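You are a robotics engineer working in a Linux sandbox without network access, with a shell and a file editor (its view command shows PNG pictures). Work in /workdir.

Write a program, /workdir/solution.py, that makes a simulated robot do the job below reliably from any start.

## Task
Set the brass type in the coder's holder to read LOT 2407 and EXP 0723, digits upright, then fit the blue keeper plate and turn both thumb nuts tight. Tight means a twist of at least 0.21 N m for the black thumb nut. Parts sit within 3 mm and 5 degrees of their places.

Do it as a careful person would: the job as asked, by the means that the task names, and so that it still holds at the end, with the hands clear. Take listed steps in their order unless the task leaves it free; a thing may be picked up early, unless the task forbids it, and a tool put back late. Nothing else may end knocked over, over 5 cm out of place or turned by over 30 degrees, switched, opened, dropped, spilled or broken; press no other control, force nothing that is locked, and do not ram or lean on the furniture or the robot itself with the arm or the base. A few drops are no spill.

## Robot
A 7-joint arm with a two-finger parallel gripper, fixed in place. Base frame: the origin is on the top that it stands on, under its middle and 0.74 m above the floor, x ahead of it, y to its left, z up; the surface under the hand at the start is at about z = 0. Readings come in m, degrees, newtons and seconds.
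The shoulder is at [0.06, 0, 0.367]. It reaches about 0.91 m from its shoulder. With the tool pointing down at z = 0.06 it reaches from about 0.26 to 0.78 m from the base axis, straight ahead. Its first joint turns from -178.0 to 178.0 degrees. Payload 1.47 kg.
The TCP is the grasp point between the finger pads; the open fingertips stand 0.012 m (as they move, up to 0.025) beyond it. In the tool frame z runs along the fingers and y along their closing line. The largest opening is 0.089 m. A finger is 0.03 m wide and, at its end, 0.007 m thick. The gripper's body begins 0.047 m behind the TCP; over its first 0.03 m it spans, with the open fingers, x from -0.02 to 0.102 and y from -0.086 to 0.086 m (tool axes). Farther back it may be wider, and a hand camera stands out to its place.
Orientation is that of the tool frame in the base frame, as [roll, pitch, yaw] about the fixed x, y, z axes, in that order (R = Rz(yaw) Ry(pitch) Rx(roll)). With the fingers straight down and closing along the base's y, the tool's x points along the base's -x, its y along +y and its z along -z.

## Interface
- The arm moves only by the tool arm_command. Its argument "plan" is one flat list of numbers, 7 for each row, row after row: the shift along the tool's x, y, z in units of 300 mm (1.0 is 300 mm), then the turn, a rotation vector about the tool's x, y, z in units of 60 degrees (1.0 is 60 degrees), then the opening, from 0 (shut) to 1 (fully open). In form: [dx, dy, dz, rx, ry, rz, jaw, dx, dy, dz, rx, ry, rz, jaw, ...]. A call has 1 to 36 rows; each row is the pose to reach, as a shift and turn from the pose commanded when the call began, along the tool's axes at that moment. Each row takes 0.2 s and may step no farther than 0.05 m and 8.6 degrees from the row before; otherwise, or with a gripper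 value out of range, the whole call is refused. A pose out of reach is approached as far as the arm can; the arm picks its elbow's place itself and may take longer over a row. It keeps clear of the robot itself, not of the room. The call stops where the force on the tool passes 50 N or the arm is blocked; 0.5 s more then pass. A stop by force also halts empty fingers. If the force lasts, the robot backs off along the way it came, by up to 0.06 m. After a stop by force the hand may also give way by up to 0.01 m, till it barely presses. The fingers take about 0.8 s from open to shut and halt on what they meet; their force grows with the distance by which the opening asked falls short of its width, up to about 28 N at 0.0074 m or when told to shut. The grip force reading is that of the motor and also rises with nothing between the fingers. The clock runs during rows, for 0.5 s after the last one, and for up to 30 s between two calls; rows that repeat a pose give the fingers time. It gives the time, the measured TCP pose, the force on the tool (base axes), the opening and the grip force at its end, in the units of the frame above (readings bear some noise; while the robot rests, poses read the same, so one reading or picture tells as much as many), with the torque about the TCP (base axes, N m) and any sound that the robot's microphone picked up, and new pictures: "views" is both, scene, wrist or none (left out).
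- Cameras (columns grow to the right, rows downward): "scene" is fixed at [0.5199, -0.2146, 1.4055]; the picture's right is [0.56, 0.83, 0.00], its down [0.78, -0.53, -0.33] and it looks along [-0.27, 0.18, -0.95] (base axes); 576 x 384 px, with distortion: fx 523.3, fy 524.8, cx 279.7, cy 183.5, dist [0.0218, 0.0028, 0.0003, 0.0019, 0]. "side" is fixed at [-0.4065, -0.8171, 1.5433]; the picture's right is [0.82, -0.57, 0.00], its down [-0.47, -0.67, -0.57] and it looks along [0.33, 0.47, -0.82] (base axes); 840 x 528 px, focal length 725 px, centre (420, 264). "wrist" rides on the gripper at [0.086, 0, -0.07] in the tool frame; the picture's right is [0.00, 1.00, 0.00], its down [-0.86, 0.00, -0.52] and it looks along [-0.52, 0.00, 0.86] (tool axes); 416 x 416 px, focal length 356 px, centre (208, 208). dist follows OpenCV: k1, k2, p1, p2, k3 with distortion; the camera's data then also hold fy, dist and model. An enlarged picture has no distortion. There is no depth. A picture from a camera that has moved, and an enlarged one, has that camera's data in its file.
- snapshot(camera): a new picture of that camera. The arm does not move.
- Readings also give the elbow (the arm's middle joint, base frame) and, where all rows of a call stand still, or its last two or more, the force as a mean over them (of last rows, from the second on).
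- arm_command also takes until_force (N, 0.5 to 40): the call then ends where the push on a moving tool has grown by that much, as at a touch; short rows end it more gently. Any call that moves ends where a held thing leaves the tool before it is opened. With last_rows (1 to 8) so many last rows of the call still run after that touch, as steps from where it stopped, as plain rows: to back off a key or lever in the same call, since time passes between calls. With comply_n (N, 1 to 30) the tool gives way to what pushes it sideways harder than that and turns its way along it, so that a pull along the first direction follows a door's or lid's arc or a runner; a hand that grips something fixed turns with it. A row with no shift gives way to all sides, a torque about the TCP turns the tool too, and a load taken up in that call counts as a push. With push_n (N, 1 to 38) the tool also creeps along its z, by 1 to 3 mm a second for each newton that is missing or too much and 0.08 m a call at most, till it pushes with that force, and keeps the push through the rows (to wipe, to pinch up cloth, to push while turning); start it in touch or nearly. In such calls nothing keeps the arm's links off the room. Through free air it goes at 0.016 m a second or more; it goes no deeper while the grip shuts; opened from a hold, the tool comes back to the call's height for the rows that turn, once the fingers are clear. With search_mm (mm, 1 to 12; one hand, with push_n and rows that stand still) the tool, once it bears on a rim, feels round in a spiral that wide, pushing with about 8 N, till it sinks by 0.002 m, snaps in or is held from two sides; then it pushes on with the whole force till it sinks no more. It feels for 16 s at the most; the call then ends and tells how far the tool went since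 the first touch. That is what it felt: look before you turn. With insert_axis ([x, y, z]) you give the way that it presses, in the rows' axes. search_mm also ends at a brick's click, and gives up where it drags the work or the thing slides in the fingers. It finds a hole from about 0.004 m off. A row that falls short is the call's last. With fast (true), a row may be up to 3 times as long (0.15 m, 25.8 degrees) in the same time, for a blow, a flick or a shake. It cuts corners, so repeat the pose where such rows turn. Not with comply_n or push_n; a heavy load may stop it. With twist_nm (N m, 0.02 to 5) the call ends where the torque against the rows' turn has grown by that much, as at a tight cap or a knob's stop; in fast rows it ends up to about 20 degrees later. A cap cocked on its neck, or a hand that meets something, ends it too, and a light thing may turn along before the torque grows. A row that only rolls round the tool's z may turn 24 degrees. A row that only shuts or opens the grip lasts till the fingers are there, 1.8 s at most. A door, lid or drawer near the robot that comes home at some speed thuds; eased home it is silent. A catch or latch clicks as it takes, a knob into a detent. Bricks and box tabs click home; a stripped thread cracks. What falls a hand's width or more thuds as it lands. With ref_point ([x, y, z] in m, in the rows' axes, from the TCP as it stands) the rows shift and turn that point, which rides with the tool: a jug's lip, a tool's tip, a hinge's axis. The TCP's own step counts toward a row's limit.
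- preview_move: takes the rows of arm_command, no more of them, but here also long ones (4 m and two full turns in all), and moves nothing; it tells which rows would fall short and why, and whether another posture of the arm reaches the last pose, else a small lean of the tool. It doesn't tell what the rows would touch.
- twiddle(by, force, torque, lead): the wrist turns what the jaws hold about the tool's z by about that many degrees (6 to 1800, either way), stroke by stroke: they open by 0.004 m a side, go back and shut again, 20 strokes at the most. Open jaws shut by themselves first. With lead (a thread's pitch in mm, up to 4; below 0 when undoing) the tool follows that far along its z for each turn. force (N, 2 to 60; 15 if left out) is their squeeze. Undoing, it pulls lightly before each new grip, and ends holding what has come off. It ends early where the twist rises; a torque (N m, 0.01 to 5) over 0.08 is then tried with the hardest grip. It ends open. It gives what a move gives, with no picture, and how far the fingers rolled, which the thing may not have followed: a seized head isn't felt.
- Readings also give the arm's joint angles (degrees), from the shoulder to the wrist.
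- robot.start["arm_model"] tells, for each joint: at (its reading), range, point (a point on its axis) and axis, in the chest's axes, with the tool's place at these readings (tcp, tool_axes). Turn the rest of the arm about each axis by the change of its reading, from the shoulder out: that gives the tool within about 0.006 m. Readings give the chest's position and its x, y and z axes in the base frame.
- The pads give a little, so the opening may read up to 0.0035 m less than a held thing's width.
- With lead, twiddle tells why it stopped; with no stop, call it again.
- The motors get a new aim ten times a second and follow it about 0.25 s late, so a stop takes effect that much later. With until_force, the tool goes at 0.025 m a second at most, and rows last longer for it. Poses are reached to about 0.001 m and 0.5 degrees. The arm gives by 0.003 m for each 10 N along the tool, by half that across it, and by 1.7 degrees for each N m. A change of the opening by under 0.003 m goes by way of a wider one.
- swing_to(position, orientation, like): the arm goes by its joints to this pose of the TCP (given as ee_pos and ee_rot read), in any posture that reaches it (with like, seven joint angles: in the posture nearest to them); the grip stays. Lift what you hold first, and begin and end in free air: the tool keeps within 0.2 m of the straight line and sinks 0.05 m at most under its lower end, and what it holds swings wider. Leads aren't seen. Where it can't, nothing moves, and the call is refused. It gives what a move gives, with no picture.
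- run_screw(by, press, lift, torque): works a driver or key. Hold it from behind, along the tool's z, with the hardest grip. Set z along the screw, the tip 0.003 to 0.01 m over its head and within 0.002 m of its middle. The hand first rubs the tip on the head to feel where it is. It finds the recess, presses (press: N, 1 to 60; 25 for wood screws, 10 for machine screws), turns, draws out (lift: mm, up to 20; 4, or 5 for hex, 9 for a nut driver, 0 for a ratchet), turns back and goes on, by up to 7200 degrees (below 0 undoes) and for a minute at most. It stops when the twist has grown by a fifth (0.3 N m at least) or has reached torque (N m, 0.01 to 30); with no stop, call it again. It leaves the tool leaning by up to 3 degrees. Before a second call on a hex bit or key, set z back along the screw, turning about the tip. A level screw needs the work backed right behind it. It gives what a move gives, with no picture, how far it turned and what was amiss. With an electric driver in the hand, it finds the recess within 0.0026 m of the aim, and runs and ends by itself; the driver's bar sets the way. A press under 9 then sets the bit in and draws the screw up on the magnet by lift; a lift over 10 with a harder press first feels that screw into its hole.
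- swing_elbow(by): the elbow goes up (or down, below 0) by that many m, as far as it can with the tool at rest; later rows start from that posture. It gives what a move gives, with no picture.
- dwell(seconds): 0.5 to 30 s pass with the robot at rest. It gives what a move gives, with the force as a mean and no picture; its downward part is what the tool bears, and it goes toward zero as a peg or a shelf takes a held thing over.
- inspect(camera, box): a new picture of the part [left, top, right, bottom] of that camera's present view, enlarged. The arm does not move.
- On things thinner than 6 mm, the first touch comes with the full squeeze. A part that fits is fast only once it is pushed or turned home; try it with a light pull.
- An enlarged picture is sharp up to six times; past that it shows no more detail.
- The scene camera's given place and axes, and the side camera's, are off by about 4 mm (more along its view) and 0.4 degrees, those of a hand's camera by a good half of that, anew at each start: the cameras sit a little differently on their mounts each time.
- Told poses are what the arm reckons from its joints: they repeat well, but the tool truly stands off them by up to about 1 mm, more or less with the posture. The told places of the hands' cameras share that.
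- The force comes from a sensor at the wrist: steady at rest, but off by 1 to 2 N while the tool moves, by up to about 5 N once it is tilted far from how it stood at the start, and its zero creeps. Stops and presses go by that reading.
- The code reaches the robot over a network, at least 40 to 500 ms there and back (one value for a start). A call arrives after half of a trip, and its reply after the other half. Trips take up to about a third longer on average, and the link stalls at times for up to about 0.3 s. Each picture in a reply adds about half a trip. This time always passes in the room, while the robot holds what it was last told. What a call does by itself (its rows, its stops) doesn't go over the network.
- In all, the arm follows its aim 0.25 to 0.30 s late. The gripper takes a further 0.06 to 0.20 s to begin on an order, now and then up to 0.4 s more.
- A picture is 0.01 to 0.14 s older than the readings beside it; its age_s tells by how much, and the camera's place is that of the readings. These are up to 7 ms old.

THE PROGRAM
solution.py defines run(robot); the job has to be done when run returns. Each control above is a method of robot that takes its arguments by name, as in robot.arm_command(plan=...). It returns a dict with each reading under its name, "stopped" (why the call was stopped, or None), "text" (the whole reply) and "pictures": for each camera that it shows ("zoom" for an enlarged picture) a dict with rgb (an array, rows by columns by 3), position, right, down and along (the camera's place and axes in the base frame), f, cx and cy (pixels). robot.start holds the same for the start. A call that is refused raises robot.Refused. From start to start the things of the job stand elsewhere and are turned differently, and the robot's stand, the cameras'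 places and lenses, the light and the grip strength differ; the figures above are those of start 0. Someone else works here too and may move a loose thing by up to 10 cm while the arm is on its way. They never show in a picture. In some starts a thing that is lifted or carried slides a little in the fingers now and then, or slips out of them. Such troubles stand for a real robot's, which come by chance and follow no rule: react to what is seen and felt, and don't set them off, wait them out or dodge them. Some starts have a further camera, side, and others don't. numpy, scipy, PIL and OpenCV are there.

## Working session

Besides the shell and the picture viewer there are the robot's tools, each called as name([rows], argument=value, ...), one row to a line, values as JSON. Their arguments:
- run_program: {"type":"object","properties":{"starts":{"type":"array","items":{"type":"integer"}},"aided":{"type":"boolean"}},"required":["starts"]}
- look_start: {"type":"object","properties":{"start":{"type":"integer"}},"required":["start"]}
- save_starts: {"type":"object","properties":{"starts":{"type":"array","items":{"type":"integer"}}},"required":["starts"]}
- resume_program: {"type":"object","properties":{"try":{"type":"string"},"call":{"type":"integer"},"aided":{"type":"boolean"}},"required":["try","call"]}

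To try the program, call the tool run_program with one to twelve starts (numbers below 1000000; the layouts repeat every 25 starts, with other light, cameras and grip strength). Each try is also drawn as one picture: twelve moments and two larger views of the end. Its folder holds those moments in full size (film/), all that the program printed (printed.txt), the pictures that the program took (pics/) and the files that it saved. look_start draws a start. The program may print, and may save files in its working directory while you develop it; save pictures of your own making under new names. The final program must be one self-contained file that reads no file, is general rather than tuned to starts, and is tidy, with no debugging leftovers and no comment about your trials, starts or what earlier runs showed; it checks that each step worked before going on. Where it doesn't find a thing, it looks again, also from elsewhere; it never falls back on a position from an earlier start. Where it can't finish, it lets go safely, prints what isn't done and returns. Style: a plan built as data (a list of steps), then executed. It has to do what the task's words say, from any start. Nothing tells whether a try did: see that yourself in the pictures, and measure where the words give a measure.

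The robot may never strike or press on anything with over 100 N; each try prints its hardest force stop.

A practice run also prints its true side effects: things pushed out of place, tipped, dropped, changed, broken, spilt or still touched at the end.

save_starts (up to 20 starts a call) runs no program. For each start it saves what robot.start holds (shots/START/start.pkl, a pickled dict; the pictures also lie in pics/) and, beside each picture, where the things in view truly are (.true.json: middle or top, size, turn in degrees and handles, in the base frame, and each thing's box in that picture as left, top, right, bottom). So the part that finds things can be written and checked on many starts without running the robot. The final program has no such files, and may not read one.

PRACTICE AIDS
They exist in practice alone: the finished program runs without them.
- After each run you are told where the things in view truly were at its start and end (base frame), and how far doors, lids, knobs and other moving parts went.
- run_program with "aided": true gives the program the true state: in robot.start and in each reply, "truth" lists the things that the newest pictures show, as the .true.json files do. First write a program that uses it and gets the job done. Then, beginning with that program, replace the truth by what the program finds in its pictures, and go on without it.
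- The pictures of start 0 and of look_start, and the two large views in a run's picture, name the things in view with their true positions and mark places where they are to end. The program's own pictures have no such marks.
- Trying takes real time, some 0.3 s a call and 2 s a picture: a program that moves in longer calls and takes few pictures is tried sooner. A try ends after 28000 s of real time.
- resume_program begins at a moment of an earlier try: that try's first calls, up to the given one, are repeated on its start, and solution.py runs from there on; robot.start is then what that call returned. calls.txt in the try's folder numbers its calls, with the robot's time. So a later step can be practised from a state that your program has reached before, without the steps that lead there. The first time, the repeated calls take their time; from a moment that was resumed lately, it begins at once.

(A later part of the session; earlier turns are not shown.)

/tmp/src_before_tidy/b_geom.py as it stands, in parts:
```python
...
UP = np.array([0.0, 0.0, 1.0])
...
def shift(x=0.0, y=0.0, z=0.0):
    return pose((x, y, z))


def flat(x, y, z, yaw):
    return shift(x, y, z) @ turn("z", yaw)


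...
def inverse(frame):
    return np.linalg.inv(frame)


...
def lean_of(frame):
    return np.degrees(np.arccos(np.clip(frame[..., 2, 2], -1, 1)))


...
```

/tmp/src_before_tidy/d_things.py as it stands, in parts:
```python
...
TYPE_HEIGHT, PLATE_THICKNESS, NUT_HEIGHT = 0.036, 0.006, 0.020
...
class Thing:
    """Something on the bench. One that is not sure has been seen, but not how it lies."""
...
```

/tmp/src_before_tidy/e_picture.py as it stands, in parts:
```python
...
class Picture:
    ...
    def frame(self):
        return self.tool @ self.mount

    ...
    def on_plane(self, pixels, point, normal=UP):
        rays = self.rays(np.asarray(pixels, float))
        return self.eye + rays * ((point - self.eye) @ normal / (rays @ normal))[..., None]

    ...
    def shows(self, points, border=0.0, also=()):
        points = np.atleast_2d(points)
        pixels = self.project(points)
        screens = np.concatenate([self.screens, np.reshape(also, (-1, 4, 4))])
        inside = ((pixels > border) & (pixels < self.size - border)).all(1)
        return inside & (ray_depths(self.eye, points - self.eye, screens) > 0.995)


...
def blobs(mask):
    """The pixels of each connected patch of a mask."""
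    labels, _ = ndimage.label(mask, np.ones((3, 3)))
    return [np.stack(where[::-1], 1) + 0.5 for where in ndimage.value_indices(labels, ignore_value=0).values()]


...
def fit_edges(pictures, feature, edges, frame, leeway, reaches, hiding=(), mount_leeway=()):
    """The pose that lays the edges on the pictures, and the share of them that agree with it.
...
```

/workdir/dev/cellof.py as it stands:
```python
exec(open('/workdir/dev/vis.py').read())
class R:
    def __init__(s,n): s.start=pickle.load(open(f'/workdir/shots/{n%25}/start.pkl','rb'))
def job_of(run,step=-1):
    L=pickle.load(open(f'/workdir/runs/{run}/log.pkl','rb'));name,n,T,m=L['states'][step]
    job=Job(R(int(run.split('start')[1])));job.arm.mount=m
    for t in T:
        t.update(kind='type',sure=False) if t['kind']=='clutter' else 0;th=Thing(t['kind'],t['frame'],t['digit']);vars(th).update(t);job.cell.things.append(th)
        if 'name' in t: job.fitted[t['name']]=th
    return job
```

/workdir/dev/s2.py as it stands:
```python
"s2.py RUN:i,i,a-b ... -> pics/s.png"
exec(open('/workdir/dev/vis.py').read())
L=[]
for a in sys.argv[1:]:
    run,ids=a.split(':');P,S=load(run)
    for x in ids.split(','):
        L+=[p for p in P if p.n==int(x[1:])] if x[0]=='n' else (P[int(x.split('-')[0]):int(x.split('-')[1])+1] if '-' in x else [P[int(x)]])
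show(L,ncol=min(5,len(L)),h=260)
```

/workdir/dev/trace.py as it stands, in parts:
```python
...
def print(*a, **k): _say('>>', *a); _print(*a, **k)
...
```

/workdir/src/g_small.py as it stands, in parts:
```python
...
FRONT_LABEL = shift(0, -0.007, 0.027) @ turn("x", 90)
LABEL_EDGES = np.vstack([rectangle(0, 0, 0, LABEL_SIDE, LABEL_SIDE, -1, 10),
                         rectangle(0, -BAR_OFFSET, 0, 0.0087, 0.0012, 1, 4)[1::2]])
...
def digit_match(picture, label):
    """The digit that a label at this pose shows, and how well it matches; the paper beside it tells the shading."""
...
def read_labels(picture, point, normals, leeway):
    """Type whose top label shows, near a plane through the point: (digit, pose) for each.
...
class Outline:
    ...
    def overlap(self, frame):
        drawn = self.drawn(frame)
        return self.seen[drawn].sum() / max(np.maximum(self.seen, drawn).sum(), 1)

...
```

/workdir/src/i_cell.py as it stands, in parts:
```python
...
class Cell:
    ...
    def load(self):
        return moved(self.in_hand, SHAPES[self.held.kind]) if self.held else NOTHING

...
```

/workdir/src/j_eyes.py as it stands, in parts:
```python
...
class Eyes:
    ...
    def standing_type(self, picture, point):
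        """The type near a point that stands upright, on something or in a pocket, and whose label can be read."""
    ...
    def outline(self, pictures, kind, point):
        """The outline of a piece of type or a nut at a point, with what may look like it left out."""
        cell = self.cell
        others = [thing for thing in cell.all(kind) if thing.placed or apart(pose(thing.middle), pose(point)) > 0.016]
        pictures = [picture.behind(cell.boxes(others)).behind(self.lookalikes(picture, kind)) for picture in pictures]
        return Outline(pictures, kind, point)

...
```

run_program(starts=[100,101,102,103,104,105,106,107,108,109,110,111])

```text
start 100: the program ran to its end; ended at 1138 s after 588 calls; force stops 0; side effects: none; picture: runs/033_start100/film.png
truly, at the start (base frame, m): brass number zero middle [0.384, 0.064, 0.018], turned 18.0 degrees; brass number zero middle [0.428, 0.217, 0.018], turned 39.0 degrees; brass number two middle [0.386, 0.276, 0.018], turned 99.0 degrees; brass number two middle [0.398, 0.136, 0.018], turned 70.0 degrees; brass number three middle [0.297, 0.241, 0.022], turned 91.0 degrees; brass number four middle [0.371, 0.018, 0.018], turned -76.0 degrees; brass number seven middle [0.168, 0.359, 0.018], turned 137.0 degrees; brass number seven middle [0.122, 0.355, 0.018], turned 85.0 degrees; blue keeper plate middle [0.36, -0.331, 0.02], turned -76.0 degrees; black thumb nut middle [0.382, -0.034, 0.01], turned -38.0 degrees; black thumb nut middle [0.106, -0.317, 0.01], turned -41.0 degrees; leaflet middle [0.55, -0.032, 0.133], turned -90.0 degrees; brass number one middle [0.317, 0.198, 0.022], turned -84.0 degrees; brass number five middle [0.266, 0.15, 0.022], turned -93.0 degrees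; brass number six middle [0.214, 0.149, 0.022], turned -88.0 degrees; blue type tray middle [0.264, 0.219, 0.007], turned -89.0 degrees
truly, at the end (base frame, m): brass number zero middle [0.299, -0.059, 0.032], turned -90.0 degrees; brass number zero middle [0.251, -0.023, 0.032], turned -90.0 degrees; brass number two middle [0.251, -0.059, 0.032], turned -90.0 degrees; brass number two middle [0.299, -0.023, 0.032], turned -90.0 degrees; brass number three middle [0.251, -0.077, 0.032], turned -90.0 degrees; brass number four middle [0.299, -0.041, 0.032], turned -90.0 degrees; brass number seven middle [0.299, -0.077, 0.032], turned -90.0 degrees; brass number seven middle [0.251, -0.041, 0.032], turned -90.0 degrees; blue keeper plate middle [0.275, -0.051, 0.05], turned -90.0 degrees; black thumb nut middle [0.275, 0.022, 0.047], turned 60.0 degrees; black thumb nut middle [0.275, -0.122, 0.047], turned 127.0 degrees; leaflet middle [0.55, -0.032, 0.133], turned -90.0 degrees; brass number five middle [0.266, 0.15, 0.022], turned -93.0 degrees; brass number six middle [0.214, 0.149, 0.022], turned -88.0 degrees; brass number one middle [0.317, 0.198, 0.022], turned -84.0 degrees; brass number eight middle [0.213, 0.195, 0.022], turned -90.0 degrees
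Setback (set the 2 in place 3 of EXP): the held thing slipped out of the fingers
Done: the holder reads LOT 2407 and EXP 0723, the plate is on and both nuts are tight.
end; real 1148 cpu 54 pics 104

start 101: the program ran to its end; ended at 1026 s after 601 calls; force stops 0; side effects: none; picture: runs/033_start101/film.png
truly, at the start (base frame, m): brass number zero middle [0.255, 0.053, 0.018], turned -46.0 degrees; brass number zero middle [0.619, -0.072, 0.018], turned 99.0 degrees; brass number two middle [0.461, 0.146, 0.018], turned 95.0 degrees; brass number two middle [0.438, 0.244, 0.018], turned 111.0 degrees; brass number three middle [0.255, -0.055, 0.018], turned -81.0 degrees; brass number four middle [0.479, -0.029, 0.022], turned -135.0 degrees; brass number seven middle [0.351, 0.096, 0.022], turned 131.0 degrees; brass number seven middle [0.447, -0.259, 0.018], turned 63.0 degrees; blue keeper plate middle [0.765, -0.407, 0.02], turned 138.0 degrees; black thumb nut middle [0.621, -0.476, 0.01], turned -163.0 degrees; black thumb nut middle [0.551, -0.487, 0.01], turned -12.0 degrees; brass number one middle [0.438, 0.031, 0.022], turned -41.0 degrees; blue type tray middle [0.385, 0.011, 0.007], turned -45.0 degrees; brass number five middle [0.434, -0.038, 0.022], turned -50.0 degrees; leaflet middle [0.751, 0.031, 0.133], turned -48.0 degrees; brass number eight middle [0.365, -0.042, 0.022], turned -47.0 degrees
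truly, at the end (base frame, m): brass number zero middle [0.547, -0.192, 0.032], turned -45.0 degrees; brass number zero middle [0.607, -0.184, 0.032], turned -45.0 degrees; brass number two middle [0.581, -0.158, 0.032], turned -45.0 degrees; brass number two middle [0.573, -0.218, 0.032], turned -45.0 degrees; brass number three middle [0.586, -0.23, 0.032], turned -46.0 degrees; brass number four middle [0.594, -0.171, 0.032], turned -45.0 degrees; brass number seven middle [0.56, -0.205, 0.032], turned -44.0 degrees; brass number seven middle [0.619, -0.196, 0.032], turned -44.0 degrees; blue keeper plate middle [0.585, -0.195, 0.05], turned -45.0 degrees; black thumb nut middle [0.532, -0.143, 0.047], turned 43.0 degrees; black thumb nut middle [0.634, -0.245, 0.047], turned 66.0 degrees; leaflet middle [0.751, 0.031, 0.133], turned -48.0 degrees; brass number five middle [0.434, -0.038, 0.022], turned -50.0 degrees; brass number six middle [0.397, -0.075, 0.022], turned -45.0 degrees; brass number eight middle [0.365, -0.042, 0.022], turned -47.0 degrees; brass number one middle [0.438, 0.031, 0.022], turned -41.0 degrees
Done: the holder reads LOT 2407 and EXP 0723, the plate is on and both nuts are tight.
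end; real 1064 cpu 42 pics 100

start 102: the program ran to its end; ended at 1069 s after 628 calls; force stops 0; side effects: none; picture: runs/033_start102/film.png
truly, at the start (base frame, m): brass number zero middle [0.668, -0.354, 0.018], turned -23.0 degrees; brass number zero middle [0.606, -0.332, 0.018], turned 95.0 degrees; brass number two middle [0.364, -0.178, 0.018], turned 89.0 degrees; brass number two middle [0.741, -0.35, 0.018], turned 127.0 degrees; brass number three middle [0.522, -0.209, 0.022], turned -163.0 degrees; brass number four middle [0.246, -0.431, 0.018], turned 38.0 degrees; brass number seven middle [0.801, -0.157, 0.018], turned 78.0 degrees; brass number seven middle [0.358, -0.399, 0.018], turned 139.0 degrees; blue keeper plate middle [0.009, -0.258, 0.02], turned -141.0 degrees; black thumb nut middle [0.202, -0.135, 0.01], turned -33.0 degrees; black thumb nut middle [0.25, -0.371, 0.01], turned 22.0 degrees; brass number five middle [0.53, -0.174, 0.022], turned -173.0 degrees; brass number one middle [0.586, -0.215, 0.022], turned -164.0 degrees; brass number six middle [0.52, -0.123, 0.022], turned -168.0 degrees; leaflet middle [0.293, -0.561, 0.133], turned -179.0 degrees; brass number eight middle [0.565, -0.113, 0.022], turned -170.0 degrees
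truly, at the end (base frame, m): brass number zero middle [0.377, -0.251, 0.032], turned 180.0 degrees; brass number zero middle [0.341, -0.299, 0.032], turned 180.0 degrees; brass number two middle [0.377, -0.299, 0.032], turned -180.0 degrees; brass number two middle [0.341, -0.251, 0.032], turned 180.0 degrees; brass number three middle [0.323, -0.251, 0.032], turned 180.0 degrees; brass number four middle [0.359, -0.299, 0.032], turned 180.0 degrees; brass number seven middle [0.359, -0.251, 0.032], turned -180.0 degrees; brass number seven middle [0.323, -0.299, 0.032], turned 179.0 degrees; blue keeper plate middle [0.349, -0.274, 0.05], turned 0.0 degrees; black thumb nut middle [0.278, -0.275, 0.047], turned -101.0 degrees; black thumb nut middle [0.422, -0.275, 0.047], turned -34.0 degrees; leaflet middle [0.293, -0.561, 0.133], turned -179.0 degrees; brass number five middle [0.53, -0.174, 0.022], turned -173.0 degrees; brass number six middle [0.52, -0.123, 0.022], turned -168.0 degrees; brass number one middle [0.586, -0.215, 0.022], turned -164.0 degrees; brass number eight middle [0.565, -0.113, 0.022], turned -170.0 degrees
Setback (set the 2 in place 3 of EXP): the type is not in the fingers
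Done: the holder reads LOT 2407 and EXP 0723, the plate is on and both nuts are tight.
end; real 1053 cpu 50 pics 119

start 103: the program ran to its end; ended at 1520 s after 866 calls; force stops 0; side effects: none; picture: runs/033_start103/film.png
truly, at the start (base frame, m): brass number zero middle [0.42, -0.168, 0.018], turned 158.0 degrees; brass number zero middle [0.111, 0.238, 0.018], turned 113.0 degrees; brass number two middle [0.418, 0.177, 0.018], turned 12.0 degrees; brass number two middle [0.169, 0.023, 0.018], turned -108.0 degrees; brass number three middle [0.356, 0.204, 0.022], turned -54.0 degrees; brass number four middle [0.31, 0.301, 0.018], turned 144.0 degrees; brass number seven middle [0.424, -0.019, 0.018], turned 178.0 degrees; brass number seven middle [0.156, -0.044, 0.018], turned -33.0 degrees; blue keeper plate middle [0.483, -0.453, 0.02], turned -173.0 degrees; black thumb nut middle [0.18, -0.445, 0.01], turned 30.0 degrees; black thumb nut middle [0.116, -0.298, 0.01], turned -149.0 degrees
truly, at the end (base frame, m): brass number zero middle [0.299, -0.159, 0.032], turned -90.0 degrees; brass number zero middle [0.251, -0.123, 0.032], turned -90.0 degrees; brass number two middle [0.251, -0.159, 0.032], turned -90.0 degrees; brass number two middle [0.299, -0.123, 0.032], turned -90.0 degrees; brass number three middle [0.251, -0.177, 0.032], turned -90.0 degrees; brass number four middle [0.299, -0.141, 0.032], turned -90.0 degrees; brass number seven middle [0.299, -0.177, 0.032], turned -91.0 degrees; brass number seven middle [0.251, -0.141, 0.032], turned -90.0 degrees; blue keeper plate middle [0.276, -0.15, 0.05], turned -90.0 degrees; black thumb nut middle [0.275, -0.222, 0.047], turned 97.0 degrees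; black thumb nut middle [0.275, -0.078, 0.047], turned -79.0 degrees; leaflet middle [0.562, -0.134, 0.133], turned -88.0 degrees; brass number six middle [0.267, 0.081, 0.022], turned -87.0 degrees; brass number five middle [0.319, 0.083, 0.022], turned -92.0 degrees; brass number eight middle [0.265, 0.127, 0.022], turned -89.0 degrees; brass number one middle [0.368, 0.132, 0.022], turned -83.0 degrees
Setback (make room to take the 0 in place 3 of LOT): the type is not quite where it was
Setback (set the 4 in place 2 of LOT): the type does not sit in the fingers as it should
Setback (set the 4 in place 2 of LOT): the held thing slipped out of the fingers
Setback (set the 0 in place 1 of EXP): the held thing slipped out of the fingers
Done: the holder reads LOT 2407 and EXP 0723, the plate is on and both nuts are tight.
end; real 1594 cpu 145 pics 180

start 104: the program ran to its end; ended at 906 s after 542 calls; force stops 0; side effects: none; picture: runs/033_start104/film.png
truly, at the start (base frame, m): brass number zero middle [0.421, 0.022, 0.018], turned 21.0 degrees; brass number zero middle [0.235, 0.231, 0.022], turned -93.0 degrees; brass number two middle [0.123, 0.312, 0.018], turned -16.0 degrees; brass number two middle [0.336, 0.138, 0.022], turned -98.0 degrees; brass number three middle [0.31, 0.424, 0.018], turned 10.0 degrees; brass number four middle [0.377, 0.027, 0.018], turned -46.0 degrees; brass number seven middle [0.394, 0.412, 0.018], turned 30.0 degrees; brass number seven middle [0.408, 0.14, 0.018], turned 41.0 degrees; blue keeper plate middle [0.222, -0.412, 0.02], turned 29.0 degrees; black thumb nut middle [0.097, -0.287, 0.01], turned 29.0 degrees; black thumb nut middle [0.381, -0.159, 0.01], turned -20.0 degrees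; leaflet middle [0.547, 0.085, 0.133], turned -90.0 degrees; brass number five middle [0.284, 0.146, 0.022], turned -93.0 degrees; brass number one middle [0.335, 0.194, 0.022], turned -84.0 degrees; brass number six middle [0.232, 0.145, 0.022], turned -88.0 degrees; brass number eight middle [0.231, 0.191, 0.022], turned -90.0 degrees
truly, at the end (base frame, m): brass number zero middle [0.299, -0.059, 0.032], turned -90.0 degrees; brass number zero middle [0.251, -0.023, 0.032], turned -91.0 degrees; brass number two middle [0.251, -0.059, 0.032], turned -90.0 degrees; brass number two middle [0.299, -0.023, 0.032], turned -90.0 degrees; brass number three middle [0.251, -0.077, 0.032], turned -90.0 degrees; brass number four middle [0.299, -0.041, 0.032], turned -90.0 degrees; brass number seven middle [0.251, -0.041, 0.032], turned -90.0 degrees; brass number seven middle [0.299, -0.077, 0.032], turned -90.0 degrees; blue keeper plate middle [0.276, -0.051, 0.05], turned 90.0 degrees; black thumb nut middle [0.275, -0.122, 0.047], turned -5.0 degrees; black thumb nut middle [0.275, 0.022, 0.047], turned 11.0 degrees; brass number five middle [0.284, 0.146, 0.022], turned -93.0 degrees; brass number six middle [0.232, 0.145, 0.022], turned -88.0 degrees; leaflet middle [0.547, 0.085, 0.133], turned -90.0 degrees; brass number eight middle [0.231, 0.191, 0.022], turned -90.0 degrees; brass number one middle [0.335, 0.194, 0.022], turned -84.0 degrees
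Done: the holder reads LOT 2407 and EXP 0723, the plate is on and both nuts are tight.
end; real 962 cpu 48 pics 93

start 105: the program ran to its end; ended at 1034 s after 659 calls; force stops 0; side effects: none; picture: runs/033_start105/film.png
truly, at the start (base frame, m): brass number zero middle [0.737, -0.337, 0.018], turned 45.0 degrees; brass number zero middle [0.441, -0.324, 0.022], turned 105.0 degrees; brass number two middle [0.67, -0.146, 0.018], turned 16.0 degrees; brass number two middle [0.498, -0.421, 0.018], turned 73.0 degrees; brass number three middle [0.547, -0.428, 0.018], turned 97.0 degrees; brass number four middle [0.262, -0.408, 0.018], turned -107.0 degrees; brass number seven middle [0.597, -0.13, 0.018], turned 37.0 degrees; brass number seven middle [0.354, -0.386, 0.018], turned -118.0 degrees; blue keeper plate middle [-0.001, -0.318, 0.02], turned -42.0 degrees; black thumb nut middle [0.202, -0.019, 0.01], turned 52.0 degrees; black thumb nut middle [0.127, -0.194, 0.01], turned 69.0 degrees; brass number six middle [0.46, -0.217, 0.022], turned -178.0 degrees; brass number eight middle [0.506, -0.215, 0.022], turned -180.0 degrees; brass number five middle [0.462, -0.269, 0.022], turned 177.0 degrees; blue type tray middle [0.531, -0.266, 0.007], turned -178.0 degrees; brass number one middle [0.51, -0.319, 0.022], turned -174.0 degrees
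truly, at the end (base frame, m): brass number zero middle [0.277, -0.251, 0.032], turned -180.0 degrees; brass number zero middle [0.241, -0.299, 0.032], turned -180.0 degrees; brass number two middle [0.241, -0.251, 0.032], turned 180.0 degrees; brass number two middle [0.277, -0.299, 0.032], turned -180.0 degrees; brass number three middle [0.223, -0.251, 0.032], turned -180.0 degrees; brass number four middle [0.259, -0.299, 0.032], turned -180.0 degrees; brass number seven middle [0.259, -0.251, 0.032], turned 180.0 degrees; brass number seven middle [0.223, -0.299, 0.032], turned 180.0 degrees; blue keeper plate middle [0.25, -0.274, 0.05], turned 0.0 degrees; black thumb nut middle [0.178, -0.275, 0.047], turned 160.0 degrees; black thumb nut middle [0.322, -0.275, 0.047], turned -123.0 degrees; leaflet middle [0.233, -0.56, 0.133], turned 180.0 degrees; brass number five middle [0.462, -0.269, 0.022], turned 177.0 degrees; brass number six middle [0.46, -0.217, 0.022], turned -178.0 degrees; brass number eight middle [0.506, -0.215, 0.022], turned -180.0 degrees; brass number one middle [0.51, -0.319, 0.022], turned -174.0 degrees
Setback (tighten the right thumb nut): the held thing slipped out of the fingers
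Done: the holder reads LOT 2407 and EXP 0723, the plate is on and both nuts are tight.
end; real 1093 cpu 80 pics 121

start 106: the program ran to its end; ended at 1180 s after 578 calls; force stops 0; side effects: none; picture: runs/033_start106/film.png
truly, at the start (base frame, m): brass number zero middle [0.224, 0.713, 0.018], turned 22.0 degrees; brass number zero middle [0.405, 0.6, 0.018], turned -117.0 degrees; brass number two middle [0.378, 0.201, 0.018], turned 69.0 degrees; brass number two middle [0.092, 0.582, 0.018], turned -92.0 degrees; brass number three middle [0.135, 0.316, 0.018], turned 60.0 degrees; brass number four middle [0.368, 0.266, 0.018], turned 157.0 degrees; brass number seven middle [0.422, 0.307, 0.018], turned -92.0 degrees; brass number seven middle [0.417, 0.381, 0.018], turned 29.0 degrees; blue keeper plate middle [0.312, -0.082, 0.02], turned 152.0 degrees; black thumb nut middle [0.35, 0.073, 0.01], turned 60.0 degrees; black thumb nut middle [0.214, 0.032, 0.01], turned 69.0 degrees; leaflet middle [0.557, 0.291, 0.133], turned -87.0 degrees; brass number five middle [0.28, 0.466, 0.022], turned -95.0 degrees; brass number one middle [0.332, 0.512, 0.022], turned -86.0 degrees; brass number six middle [0.228, 0.466, 0.022], turned -90.0 degrees
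truly, at the end (base frame, m): brass number zero middle [0.251, 0.277, 0.032], turned -90.0 degrees; brass number zero middle [0.299, 0.241, 0.032], turned -90.0 degrees; brass number two middle [0.299, 0.277, 0.032], turned -90.0 degrees; brass number two middle [0.251, 0.241, 0.032], turned -90.0 degrees; brass number three middle [0.251, 0.223, 0.032], turned -90.0 degrees; brass number four middle [0.299, 0.259, 0.032], turned -90.0 degrees; brass number seven middle [0.299, 0.223, 0.032], turned -90.0 degrees; brass number seven middle [0.251, 0.259, 0.032], turned -91.0 degrees; blue keeper plate middle [0.275, 0.249, 0.05], turned 90.0 degrees; black thumb nut middle [0.275, 0.322, 0.047], turned 114.0 degrees; black thumb nut middle [0.275, 0.178, 0.047], turned 25.0 degrees; leaflet middle [0.557, 0.291, 0.133], turned -87.0 degrees; brass number five middle [0.28, 0.466, 0.022], turned -95.0 degrees; brass number six middle [0.228, 0.466, 0.022], turned -90.0 degrees; brass number eight middle [0.228, 0.512, 0.022], turned -92.0 degrees; brass number one middle [0.332, 0.512, 0.022], turned -86.0 degrees
Done: the holder reads LOT 2407 and EXP 0723, the plate is on and both nuts are tight.
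end; real 1115 cpu 35 pics 105

start 107: the program ran to its end; ended at 1094 s after 602 calls; force stops 0; side effects: none; picture: runs/033_start107/film.png
truly, at the start (base frame, m): brass number zero middle [0.77, 0.102, 0.018], turned -107.0 degrees; brass number zero middle [0.685, 0.186, 0.018], turned 16.0 degrees; brass number two middle [0.683, 0.133, 0.018], turned -61.0 degrees; brass number two middle [0.826, 0.147, 0.018], turned 144.0 degrees; brass number three middle [0.612, 0.281, 0.022], turned -24.0 degrees; brass number four middle [0.52, -0.061, 0.018], turned 112.0 degrees; brass number seven middle [0.617, 0.379, 0.022], turned -93.0 degrees; brass number seven middle [0.758, 0.371, 0.018], turned -93.0 degrees; blue keeper plate middle [0.186, -0.297, 0.02], turned -68.0 degrees; black thumb nut middle [0.218, -0.025, 0.01], turned 124.0 degrees; black thumb nut middle [0.358, 0.101, 0.01], turned -50.0 degrees; brass number six middle [0.49, 0.281, 0.022], turned -132.0 degrees; brass number five middle [0.529, 0.246, 0.022], turned -137.0 degrees; brass number eight middle [0.522, 0.315, 0.022], turned -134.0 degrees; brass number one middle [0.598, 0.245, 0.022], turned -128.0 degrees; blue type tray middle [0.575, 0.297, 0.007], turned -133.0 degrees
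truly, at the end (base frame, m): brass number zero middle [0.444, 0.089, 0.032], turned -135.0 degrees; brass number zero middle [0.453, 0.029, 0.032], turned -135.0 degrees; brass number two middle [0.478, 0.055, 0.032], turned -135.0 degrees; brass number two middle [0.419, 0.063, 0.032], turned -135.0 degrees; brass number three middle [0.406, 0.051, 0.032], turned -134.0 degrees; brass number four middle [0.466, 0.042, 0.032], turned -135.0 degrees; brass number seven middle [0.44, 0.017, 0.032], turned -135.0 degrees; brass number seven middle [0.431, 0.076, 0.032], turned -135.0 degrees; blue keeper plate middle [0.441, 0.053, 0.05], turned -135.0 degrees; black thumb nut middle [0.391, 0.002, 0.047], turned -179.0 degrees; black thumb nut middle [0.493, 0.104, 0.047], turned 61.0 degrees; leaflet middle [0.631, -0.146, 0.133], turned -138.0 degrees; brass number five middle [0.529, 0.246, 0.022], turned -137.0 degrees; brass number six middle [0.49, 0.281, 0.022], turned -132.0 degrees; brass number one middle [0.598, 0.245, 0.022], turned -128.0 degrees; brass number eight middle [0.522, 0.315, 0.022], turned -134.0 degrees
Done: the holder reads LOT 2407 and EXP 0723, the plate is on and both nuts are tight.
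end; real 1076 cpu 51 pics 116

start 108: the program ran to its end; ended at 1002 s after 594 calls; force stops 0; side effects: none; picture: runs/033_start108/film.png
truly, at the start (base frame, m): brass number zero middle [0.214, 0.279, 0.018], turned 104.0 degrees; brass number zero middle [0.196, -0.061, 0.018], turned 110.0 degrees; brass number two middle [0.38, -0.172, 0.018], turned -128.0 degrees; brass number two middle [0.405, 0.192, 0.018], turned 119.0 degrees; brass number three middle [0.306, 0.001, 0.018], turned 101.0 degrees; brass number four middle [0.215, 0.185, 0.022], turned -56.0 degrees; brass number seven middle [0.486, 0.179, 0.018], turned -131.0 degrees; brass number seven middle [0.404, -0.075, 0.018], turned -20.0 degrees; blue keeper plate middle [0.298, -0.497, 0.02], turned 112.0 degrees; black thumb nut middle [0.368, -0.283, 0.01], turned 146.0 degrees; black thumb nut middle [0.167, -0.471, 0.01], turned 23.0 degrees; leaflet middle [0.541, -0.2, 0.133], turned -87.0 degrees; brass number five middle [0.28, 0.066, 0.022], turned -95.0 degrees; brass number six middle [0.228, 0.066, 0.022], turned -90.0 degrees
truly, at the end (base frame, m): brass number zero middle [0.299, -0.159, 0.032], turned -90.0 degrees; brass number zero middle [0.251, -0.123, 0.032], turned -90.0 degrees; brass number two middle [0.299, -0.123, 0.032], turned -90.0 degrees; brass number two middle [0.251, -0.159, 0.032], turned -89.0 degrees; brass number three middle [0.251, -0.177, 0.032], turned -92.0 degrees; brass number four middle [0.299, -0.141, 0.032], turned -90.0 degrees; brass number seven middle [0.251, -0.141, 0.032], turned -90.0 degrees; brass number seven middle [0.299, -0.177, 0.032], turned -90.0 degrees; blue keeper plate middle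 [0.276, -0.151, 0.05], turned -90.0 degrees; black thumb nut middle [0.275, -0.078, 0.047], turned 130.0 degrees; black thumb nut middle [0.275, -0.222, 0.047], turned 148.0 degrees; leaflet middle [0.541, -0.2, 0.133], turned -87.0 degrees; brass number five middle [0.28, 0.066, 0.022], turned -95.0 degrees; brass number six middle [0.228, 0.066, 0.022], turned -90.0 degrees; brass number eight middle [0.228, 0.112, 0.022], turned -92.0 degrees; brass number one middle [0.332, 0.112, 0.022], turned -86.0 degrees
Setback (set the 0 in place 3 of LOT): the held thing slipped out of the fingers
Done: the holder reads LOT 2407 and EXP 0723, the plate is on and both nuts are tight.
end; real 1084 cpu 52 pics 115

start 109: the program ran to its end; ended at 1158 s after 653 calls; force stops 0; side effects: none; picture: runs/033_start109/film.png
truly, at the start (base frame, m): brass number zero middle [0.647, 0.172, 0.022], turned -65.0 degrees; brass number zero middle [0.563, -0.017, 0.018], turned -121.0 degrees; brass number two middle [0.658, 0.448, 0.018], turned -125.0 degrees; brass number two middle [0.603, 0.177, 0.022], turned 84.0 degrees; brass number three middle [0.477, 0.236, 0.018], turned -94.0 degrees; brass number four middle [0.852, 0.255, 0.018], turned 36.0 degrees; brass number seven middle [0.648, 0.093, 0.018], turned -153.0 degrees; brass number seven middle [0.574, 0.053, 0.018], turned 151.0 degrees; blue keeper plate middle [0.326, -0.274, 0.02], turned 16.0 degrees; black thumb nut middle [0.172, -0.007, 0.01], turned -106.0 degrees; black thumb nut middle [0.257, -0.123, 0.01], turned -60.0 degrees; brass number six middle [0.556, 0.257, 0.022], turned -135.0 degrees; brass number eight middle [0.588, 0.29, 0.022], turned -137.0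 degrees; brass number five middle [0.593, 0.221, 0.022], turned -140.0 degrees; blue type tray middle [0.641, 0.269, 0.007], turned -135.0 degrees; brass number one middle [0.662, 0.216, 0.022], turned -131.0 degrees
truly, at the end (base frame, m): brass number zero middle [0.444, 0.089, 0.032], turned -135.0 degrees; brass number zero middle [0.452, 0.03, 0.032], turned -135.0 degrees; brass number two middle [0.419, 0.064, 0.032], turned -136.0 degrees; brass number two middle [0.478, 0.055, 0.032], turned -135.0 degrees; brass number three middle [0.406, 0.051, 0.032], turned -135.0 degrees; brass number four middle [0.465, 0.042, 0.032], turned -135.0 degrees; brass number seven middle [0.431, 0.076, 0.032], turned -135.0 degrees; brass number seven middle [0.44, 0.017, 0.032], turned -135.0 degrees; blue keeper plate middle [0.443, 0.053, 0.05], turned 45.0 degrees; black thumb nut middle [0.391, 0.002, 0.047], turned -63.0 degrees; black thumb nut middle [0.493, 0.104, 0.047], turned -157.0 degrees; leaflet middle [0.658, -0.123, 0.133], turned -138.0 degrees; brass number five middle [0.593, 0.221, 0.022], turned -140.0 degrees; brass number six middle [0.556, 0.257, 0.022], turned -135.0 degrees; brass number one middle [0.662, 0.216, 0.022], turned -131.0 degrees; brass number eight middle [0.588, 0.29, 0.022], turned -137.0 degrees
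Done: the holder reads LOT 2407 and EXP 0723, the plate is on and both nuts are tight.
end; real 1134 cpu 57 pics 135

start 110: the program ran to its end; ended at 928 s after 554 calls; force stops 0; side effects: none; picture: runs/033_start110/film.png
truly, at the start (base frame, m): brass number zero middle [0.258, 0.275, 0.018], turned 155.0 degrees; brass number zero middle [0.49, 0.042, 0.018], turned 161.0 degrees; brass number two middle [0.378, 0.187, 0.018], turned -75.0 degrees; brass number two middle [0.03, 0.273, 0.018], turned -163.0 degrees; brass number three middle [0.462, 0.109, 0.018], turned -140.0 degrees; brass number four middle [0.245, 0.37, 0.018], turned -55.0 degrees; brass number seven middle [0.326, 0.248, 0.018], turned 157.0 degrees; brass number seven middle [0.304, 0.353, 0.018], turned 158.0 degrees; blue keeper plate middle [0.675, -0.13, 0.02], turned -175.0 degrees; black thumb nut middle [0.324, -0.166, 0.01], turned -148.0 degrees; black thumb nut middle [0.469, -0.312, 0.01], turned -153.0 degrees; leaflet middle [0.553, 0.22, 0.133], turned -43.0 degrees; brass number five middle [0.239, 0.154, 0.022], turned -44.0 degrees; brass number six middle [0.206, 0.114, 0.022], turned -39.0 degrees; brass number one middle [0.237, 0.223, 0.022], turned -35.0 degrees; brass number eight middle [0.171, 0.143, 0.022], turned -41.0 degrees
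truly, at the end (base frame, m): brass number zero middle [0.335, 0.02, 0.032], turned -45.0 degrees; brass number zero middle [0.395, 0.028, 0.032], turned -45.0 degrees; brass number two middle [0.369, 0.054, 0.032], turned -45.0 degrees; brass number two middle [0.36, -0.005, 0.032], turned -45.0 degrees; brass number three middle [0.374, -0.018, 0.032], turned -45.0 degrees; brass number four middle [0.382, 0.041, 0.032], turned -45.0 degrees; brass number seven middle [0.407, 0.016, 0.032], turned -45.0 degrees; brass number seven middle [0.348, 0.007, 0.032], turned -45.0 degrees; blue keeper plate middle [0.372, 0.018, 0.05], turned -45.0 degrees; black thumb nut middle [0.32, 0.069, 0.047], turned -11.0 degrees; black thumb nut middle [0.422, -0.033, 0.047], turned 122.0 degrees; leaflet middle [0.553, 0.22, 0.133], turned -43.0 degrees; brass number six middle [0.206, 0.114, 0.022], turned -39.0 degrees; brass number five middle [0.239, 0.154, 0.022], turned -44.0 degrees; brass number eight middle [0.171, 0.143, 0.022], turned -41.0 degrees; brass number one middle [0.237, 0.223, 0.022], turned -35.0 degrees
Setback (make room to take the 2 in place 1 of LOT): the type is not quite where it was
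Done: the holder reads LOT 2407 and EXP 0723, the plate is on and both nuts are tight.
end; real 975 cpu 45 pics 105

start 111: the program ran to its end; ended at 379 s after 189 calls; force stops 0; side effects: none; picture: runs/033_start111/film.png
truly, at the start (base frame, m): brass number zero middle [0.163, 0.358, 0.018], turned 87.0 degrees; brass number zero middle [0.418, 0.149, 0.018], turned -86.0 degrees; brass number two middle [0.404, 0.029, 0.018], turned 40.0 degrees; brass number two middle [0.169, 0.086, 0.018], turned -146.0 degrees; brass number three middle [0.402, 0.067, 0.018], turned -3.0 degrees; brass number four middle [0.398, 0.284, 0.018], turned 49.0 degrees; brass number seven middle [0.443, 0.346, 0.018], turned 126.0 degrees; brass number seven middle [0.407, 0.223, 0.018], turned 100.0 degrees; blue keeper plate middle [0.428, -0.332, 0.02], turned 117.0 degrees; black thumb nut middle [0.282, -0.242, 0.01], turned 90.0 degrees; black thumb nut middle [0.117, -0.348, 0.01], turned -1.0 degrees; leaflet middle [0.553, 0.027, 0.133], turned -93.0 degrees; brass number five middle [0.28, 0.166, 0.022], turned -95.0 degrees; brass number one middle [0.332, 0.212, 0.022], turned -86.0 degrees; brass number six middle [0.228, 0.166, 0.022], turned -90.0 degrees; blue type tray middle [0.28, 0.235, 0.007], turned -90.0 degrees
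truly, at the end (base frame, m): brass number zero middle [0.163, 0.358, 0.018], turned 87.0 degrees; brass number zero middle [0.418, 0.149, 0.018], turned -86.0 degrees; brass number two middle [0.404, 0.029, 0.018], turned 40.0 degrees; brass number two middle [0.169, 0.086, 0.018], turned -146.0 degrees; brass number three middle [0.402, 0.067, 0.018], turned -3.0 degrees; brass number four middle [0.398, 0.284, 0.018], turned 49.0 degrees; brass number seven middle [0.443, 0.346, 0.018], turned 126.0 degrees; brass number seven middle [0.407, 0.223, 0.018], turned 100.0 degrees; blue keeper plate middle [0.428, -0.332, 0.02], turned 117.0 degrees; black thumb nut middle [0.282, -0.242, 0.01], turned 90.0 degrees; black thumb nut middle [0.117, -0.348, 0.01], turned -1.0 degrees; brass number six middle [0.228, 0.166, 0.022], turned -90.0 degrees; brass number five middle [0.28, 0.166, 0.022], turned -95.0 degrees; brass number eight middle [0.228, 0.212, 0.022], turned -92.0 degrees; blue type tray middle [0.28, 0.235, 0.007], turned -90.0 degrees; brass number one middle [0.332, 0.212, 0.022], turned -86.0 degrees
Setback (make room to take the 2 in place 1 of LOT): the type is not quite where it was
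Setback (make room to take the 2 in place 1 of LOT): the type is not quite where it was
Setback (make room to take the 2 in place 1 of LOT): the type is not quite where it was
Setback (make room to take the 2 in place 1 of LOT): the type is not quite where it was
Setback (make room to take the 2 in place 1 of LOT): the type is not quite where it was
Setback (make room to take the 2 in place 1 of LOT): the type is not quite where it was
Setback (make room to take the 2 in place 1 of LOT): the type is not quite where it was
Setback (make room to take the 2 in place 1 of LOT): the type is not quite where it was
Setback (make room to take the 2 in place 1 of LOT): the type is not quite where it was
Setback (make room to take the 2 in place 1 of LOT): the type is not quite where it was
Setback (make room to take the 2 in place 1 of LOT): the type is not quite where it was
Setback (make room to take the 2 in place 1 of LOT): the type is not quite where it was
Not done: make room to take the 2 in place 1 of LOT; make room to take the 4 in place 2 of LOT; make room to take the 0 in place 3 of LOT; make room to take the 7 in place 4 of LOT; make room to take the 0 in place 1 of EXP; make room to take the 7 in place 2 of EXP; make room to take the 2 in place 3 of EXP; make room to take the 3 in place 4 of EXP; set the 2 in place 1 of LOT; set the 4 in place 2 of LOT; set the 0 in place 3 of LOT; set the 7 in place 4 of LOT; set the 0 in place 1 of EXP; set the 7 in place 2 of EXP; set the 2 in place 3 of EXP; set the 3 in place 4 of EXP; read the text over; fit the keeper plate; tighten the left thumb nut; tighten the right thumb nut; take the hand clear
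end; real 443 cpu 119 pics 89
```

```bash
cd /workdir; head -22 runs/033_start111/trace.txt | cut -c1-330; for r in 103 110; do grep -B3 -A5 "not quite" runs/033_start$r/trace.txt | cut -c1-200; done; grep -B6 -A3 "does not sit" runs/033_start103/trace.txt | cut -c1-200;  grep -B4 -A4 "not in the fing" runs/033_start102/trace.txt | cut -c1-200
```

```text
0s #0 == find the holder and the parts
59s #33 calibrated [275.1 -50.5  -0.5] y-89.8 l0.0 mount [-1.3  0.6 -2.8] r[-0.   0.3 -0. ]
107s #66 RAISED swing_to was refused: it found no way there; nothing moved swing_to [-57.  68.  88. 137. 142. -56. 116.] [247.2 156.  183. ] y122.2 l141.4 [-60.  92.  93. 162. 111. -82. 121.] [185.8  78.2 135.9]
109s #68 RAISED swing_to was refused: it found no way there; nothing moved swing_to [-59.  76.  89. 149. 129. -66. 115.] [195.7 105.6 154.3] y142.7 l147.5 [-60.  92.  93. 162. 111. -82. 121.] [185.8  78.2 135.9]
110s #70 RAISED swing_to was refused: it found no way there; nothing moved swing_to [-60.  78.  90. 155. 122. -69. 114.] [184.7  86.9 142.6] y152.3 l152.1 [-60.  92.  93. 162. 111. -82. 121.] [185.8  78.2 135.9]
111s #72 RAISED swing_to was refused: it found no way there; nothing moved swing_to [-60.  80.  91. 158. 119. -71. 115.] [182.8  80.1 138. ] y156.3 l154.9 [-60.  92.  93. 162. 111. -82. 121.] [185.8  78.2 135.9]
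113s #74 RAISED swing_to was refused: it found no way there; nothing moved swing_to [-60.  80.  92. 159. 117. -72. 115.] [183.4  78.1 136.9] y158.4 l156.7 [-60.  92.  93. 162. 111. -82. 121.] [185.8  78.2 135.9]
114s #76 RAISED swing_to was refused: it found no way there; nothing moved swing_to [-61.  80.  92. 160. 116. -71. 115.] [183.4  77.1 135.5] y159.1 l157.5 [-60.  92.  93. 162. 111. -82. 121.] [185.8  78.2 135.9]
114s #77 RAISED swing_to was refused: it found no way there; nothing moved swing_to [-61.  80.  92. 160. 116. -71. 115.] [183.4  77.1 135.5] y159.1 l157.5 [-61.  86.  93. 161. 113. -76. 118.] [183.6  77.  135.8]
121s #81 study type [170.6  84.3  18. ] [('t', '2', array([170.2,  85.2,  17. ]), [0.0, 0.0, 1.0])] pic 32
138s #88 study nut [ 281.1 -243.2   18. ] [('n', None, array([ 281.9, -242.6,    7.9]), [-0.0, -0.0, 1.0])] pic 35
138s #88 things h [275 -50]; w [811 -52]; l [556  24]; t [280 233]; p [ 426 -332]; t0 [419 148]; t7 [408 223]; t2 [405  28]; t3 [403  66]; t5 [281 166]; t1 [333 212]; t6 [229 166]; t4 [398 284]; t8 [229 211]; t0 [163 357]; t7 [444 346]; n [ 116 -350]; t2 [170  85]; n [ 282 -243] pics 36
138s #88 == make room to take the 2 in place 1 of LOT
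153s #94 confirm type 2 2 [ 0.3 -0.4  0. ] r[0.  0.  0.2]
153s #94 took type 2 False (150, 'aside', 'awk', np.int64(0)) w 0.0273 q5 -148
153s #94 >> Setback (make room to take the 2 in place 1 of LOT): the type is not quite where it was
165s #97 swing off by 11 [ 56.  -0. -21. 151. -65. -10.   2.] [ 67.   0. -33. 150. -69. -10.   5.]
167s #99 confirm type 2 GONE
167s #99 took type 2 False (160, 'aside', 'awk', np.int64(0)) w 0.0273 q5 3
167s #99 >> Setback (make room to take the 2 in place 1 of LOT): the type is not quite where it was
175s #105 review [169.7  85.4  18. ] [('t', '5', 0), ('t', '8', 0), ('t', '6', 0), ('t', '2', 0)]
189s #108 confirm type 2 GONE
148s #101 == make room to take the 0 in place 3 of LOT
162s #106 confirm type 0 0 [-0.9 -0.4  0. ] r[0.  0.  0.2]
162s #106 took type 0 False (160, 'aside', 'awk', np.int64(0)) w 0.0269 q5 -14
162s #106 >> Setback (make room to take the 0 in place 3 of LOT): the type is not quite where it was
171s #110 confirm type 0 0 [0.4 0.  0. ] r[ 0.   0.  -0.4]
181s #117 took type 0 True (150, 'aside', 'awk', np.int64(0)) w 0.0139 q5 -15
190s #123 == make room to take the 7 in place 4 of LOT
195s #128 review [ 88.  318.7  18. ] [('t', '0', 0)]
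213s #135 confirm type 7 7 [-0.6 -0.4  0. ] r[0.  0.  0.1]
71s #59 == make room to take the 2 in place 1 of LOT
90s #65 confirm type 2 2 [2.  0.8 0. ] r[0.  0.  0.2]
90s #65 took type 2 False (180, 'aside', 'awk', np.int64(0)) w 0.0264 q5 148
90s #65 >> Setback (make room to take the 2 in place 1 of LOT): the type is not quite where it was
103s #71 confirm type 2 2 [-0.4  0.5  0. ] r[ 0.   0.  -0.6]
110s #76 took type 2 True (170, 'aside', 'awk', np.int64(0)) w 0.0139 q5 -5
120s #82 == make room to take the 4 in place 2 of LOT
125s #87 review [ 32.1 318.8  18. ] [('t', '2', 0)]
125s #87 == make room to take the 0 in place 3 of LOT
322s #194 swing off by 10 [ 12.  -0.  -1. 157.  -1.  23. -15.] [  2.   0.   9. 157.  -0.  23. -15.]
325s #197 confirm type 4 4 [ 0.3 -0.   0. ] r[0.  0.  0.1]
334s #203 took type 4 True (180, '', 'awk', np.int64(0)) w 0.0139 q5 0
336s #204 swing off by 10 [  9.   1.   0. 156.  -0.  23. -17.] [ 19.   0. -10. 156.   0.  23. -18.]
338s #206   holder [0.1 0.2 0.1] r[-0. -0. -0.]
338s #207   measure type None FAILED pic 69
338s #207 >> Setback (set the 4 in place 2 of LOT): the type does not sit in the fingers as it should
362s #220 study type [ 353.8 -106.3   18. ] [('t', None, array([ 350.4, -107.5,    9.8]), [0.0, 0.99, -0.1])] pic 75
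362s #220 review [ 298.9 -141.8   18. ] [('t', '0', 0), ('t', None, 96)]
377s #224 confirm type None None [0.1 0.5 4.5] r[ 0.  -2.   0.2]
318s #210 == set the 2 in place 3 of EXP
323s #215 confirm type 2 2 [-2.6  0.3  0. ] r[ 0.   0.  -0.1]
323s #215 took type 2 False (170, '', 'awk', np.int64(0)) w 0.0273 q5 -5
327s #219 confirm type 2 2 [-0.2  0.1  0. ] r[0.  0.  0.2]
336s #226 >> Setback (set the 2 in place 3 of EXP): the type is not in the fingers
338s #227 RAISED the held thing slipped out of the fingers swing_to [-25.  61.   0.  65. -15.  38.  39.] [ 731.8 -338.1  118.1] y-53.2 l160.0 [-28.  52.   0.  52.   4.  54. -10.] [ 748.8 -354.4  293.3
338s #227 review [ 741.  -349.9   18. ] []
356s #238 study type [ 697.6 -383.3   18. ] [('t', None, array([ 697.8, -381. ,    9.8]), [0.0, -0.99, -0.1])] pic 76
356s #238 review [ 741.  -349.9   18. ] [('t', None, 96)]
```

```bash
cd /workdir && sed -n '23,34p' runs/033_start111/trace.txt | cut -c1-130; sed -n '226,229p' runs/033_start102/calls.txt; python3 -W ignore dev/s2.py 033_start111:n93,n94,n99,n108,30,31,32 033_start103:68,69,70
```

```text
189s #108 took type 2 False (160, 'aside', 'awk', np.int64(0)) w 0.0267 q5 2
189s #108 >> Setback (make room to take the 2 in place 1 of LOT): the type is not quite where it was
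196s #114 review [169.6  85.2  18. ] [('t', '5', 0), ('t', '8', 0), ('t', '6', 0), ('t', '2', 0)]
210s #117 confirm type 2 GONE
210s #117 took type 2 False (160, 'aside', 'awk', np.int64(0)) w 0.0267 q5 2
210s #117 >> Setback (make room to take the 2 in place 1 of LOT): the type is not quite where it was
217s #123 review [169.6  84.9  18. ] [('t', '5', 0), ('t', '8', 0), ('t', '6', 0), ('t', '2', 0)]
231s #126 confirm type 2 GONE
231s #126 took type 2 False (160, 'aside', 'awk', np.int64(0)) w 0.0267 q5 2
231s #126 >> Setback (make room to take the 2 in place 1 of LOT): the type is not quite where it was
238s #132 review [169.4  85.5  18. ] [('t', '5', 0), ('t', '8', 0), ('t', '6', 0), ('t', '2', 0)]
252s #135 confirm type 2 GONE
226 336.5 s arm_command
227 337.5 s swing_to
228 341.4 s swing_to
229 343.1 s arm_command
```

View /workdir/pics/s.png

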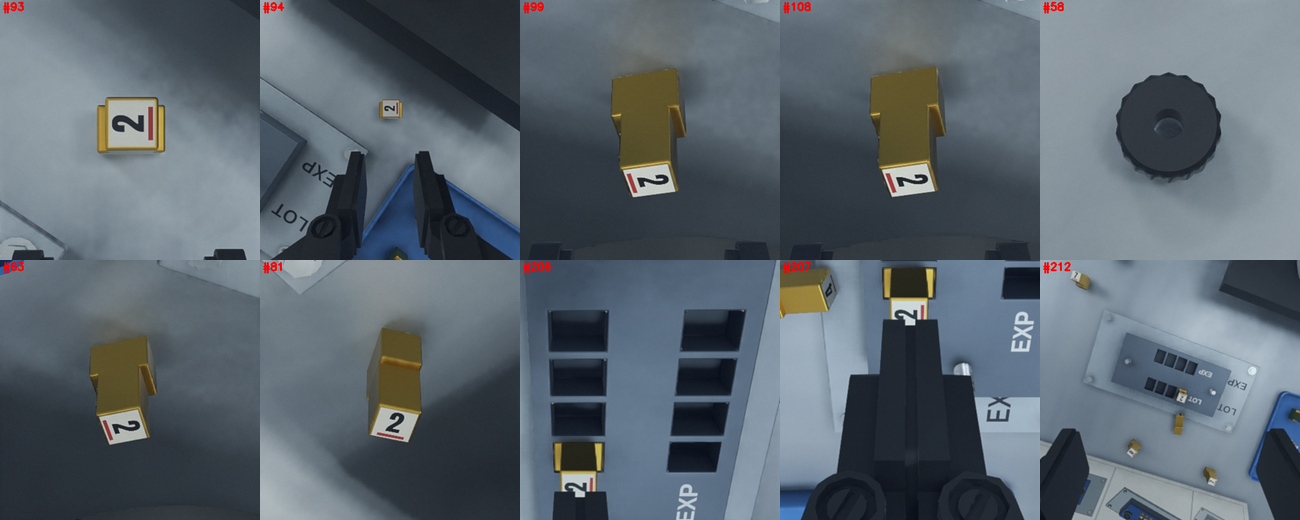

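```bash
cd /workdir && cat > dev/x1.py <<'E'
exec(open('/workdir/dev/cellof.py').read())
P,S=load('033_start111');job=job_of('033_start111',1);E=job.eyes
pt=np.array([.1697,.0854,.018])
for p in [p for p in P if p.n in (63,81,99,108,117,126)]:
    r=read_labels(p,pt+.018*UP,[UP],(0.003,0.003,0.03,6,6,10))
    print(p.n,p.eye,[(d,F[:3,3],round(lean_of(F),1)) for d,F in r],p.shows(pt+.018*UP),len(E.standing_type(p,pt)))
    lab=flat(.1697,.0854,.036,-146);g,sh=fit_edges([p],'pale',LABEL_EDGES,lab,(0.003,0.003,0.03,6,6,10),(.002,0.0008,0.0005,0.0003));print('   ',g[:3,3],lean_of(g),sh,digit_match(p,g))
    for patch in blobs(p.red>.09):
        red=p.red[tuple(patch.astype(int).T[::-1])];bar=patch[red>red.max()/2]
        if len(bar)>=10:
            sp=p.on_plane(bar,pt+.018*UP);sz=np.linalg.svd(sp-sp.mean(0),full_matrices=False)[1];print('    bar',len(bar),red.max(),sz[0]*np.sqrt(12/len(bar)),sz[1]/sz[0])
    t=Thing('type',flat(.1697,.0854,0,-146));o=E.outline([p],'type',t.middle);print('    ov',o.overlap(t.frame),o.overlap(t.frame@shift(z=TYPE_HEIGHT)@inverse(FRONT_LABEL)))
E
python3 -W ignore dev/x1.py
```

```text
63 [0.3027 0.1331 0.187 ] [] [ True] 0
    [0.171  0.0868 0.0371] 0.9707122782513268 0.625 ('2', np.float64(0.975991141824698))
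    bar 160 0.5714245 0.00817176032538953 0.12000789293641118
    ov 0.77738535 0.18705973
81 [ 0.3094 -0.0299  0.2327] [('2', array([0.171 , 0.0858, 0.0005]), np.float64(1.6))] [ True] 1
    [0.1695 0.0855 0.0344] 7.298525204506767 0.8333333333333334 ('2', np.float64(0.6772130220023527))
    bar 150 0.51925665 0.008216157205597152 0.11651513794921417
    ov 0.8407819 0.12060759
99 [0.2995 0.1404 0.1498] [] [ True] 0
    [0.1714 0.0863 0.0376] 0.24742513015423317 0.6666666666666666 ('2', np.float64(0.9692240339521151))
    bar 176 0.59132093 0.008080849556260395 0.1238931726072742
    ov 0.8657297 0.18888637
108 [0.3001 0.1405 0.1491] [] [ True] 0
    [0.1654 0.0831 0.0318] 13.160011956570804 0.4166666666666667 ('0', np.float64(0.5218215869385915))
    bar 179 0.59162897 0.008103649982284253 0.12348994345968219
    ov 0.85719365 0.18441139
117 [0.2998 0.1407 0.1485] [] [ True] 0
    [0.1657 0.0833 0.0322] 13.412054878080122 0.4375 ('0', np.float64(0.57461171320383))
    bar 180 0.59387 0.008207549476618173 0.1218012932608988
    ov 0.864027 0.18904123
126 [0.2994 0.1405 0.1494] [] [ True] 0
    [0.1711 0.0862 0.0379] 0.32381597309152316 0.6458333333333334 ('2', np.float64(0.9689561514027853))
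    bar 179 0.5923773 0.008197585373264272 0.12368908964027744
    ov 0.875847 0.1924422
```

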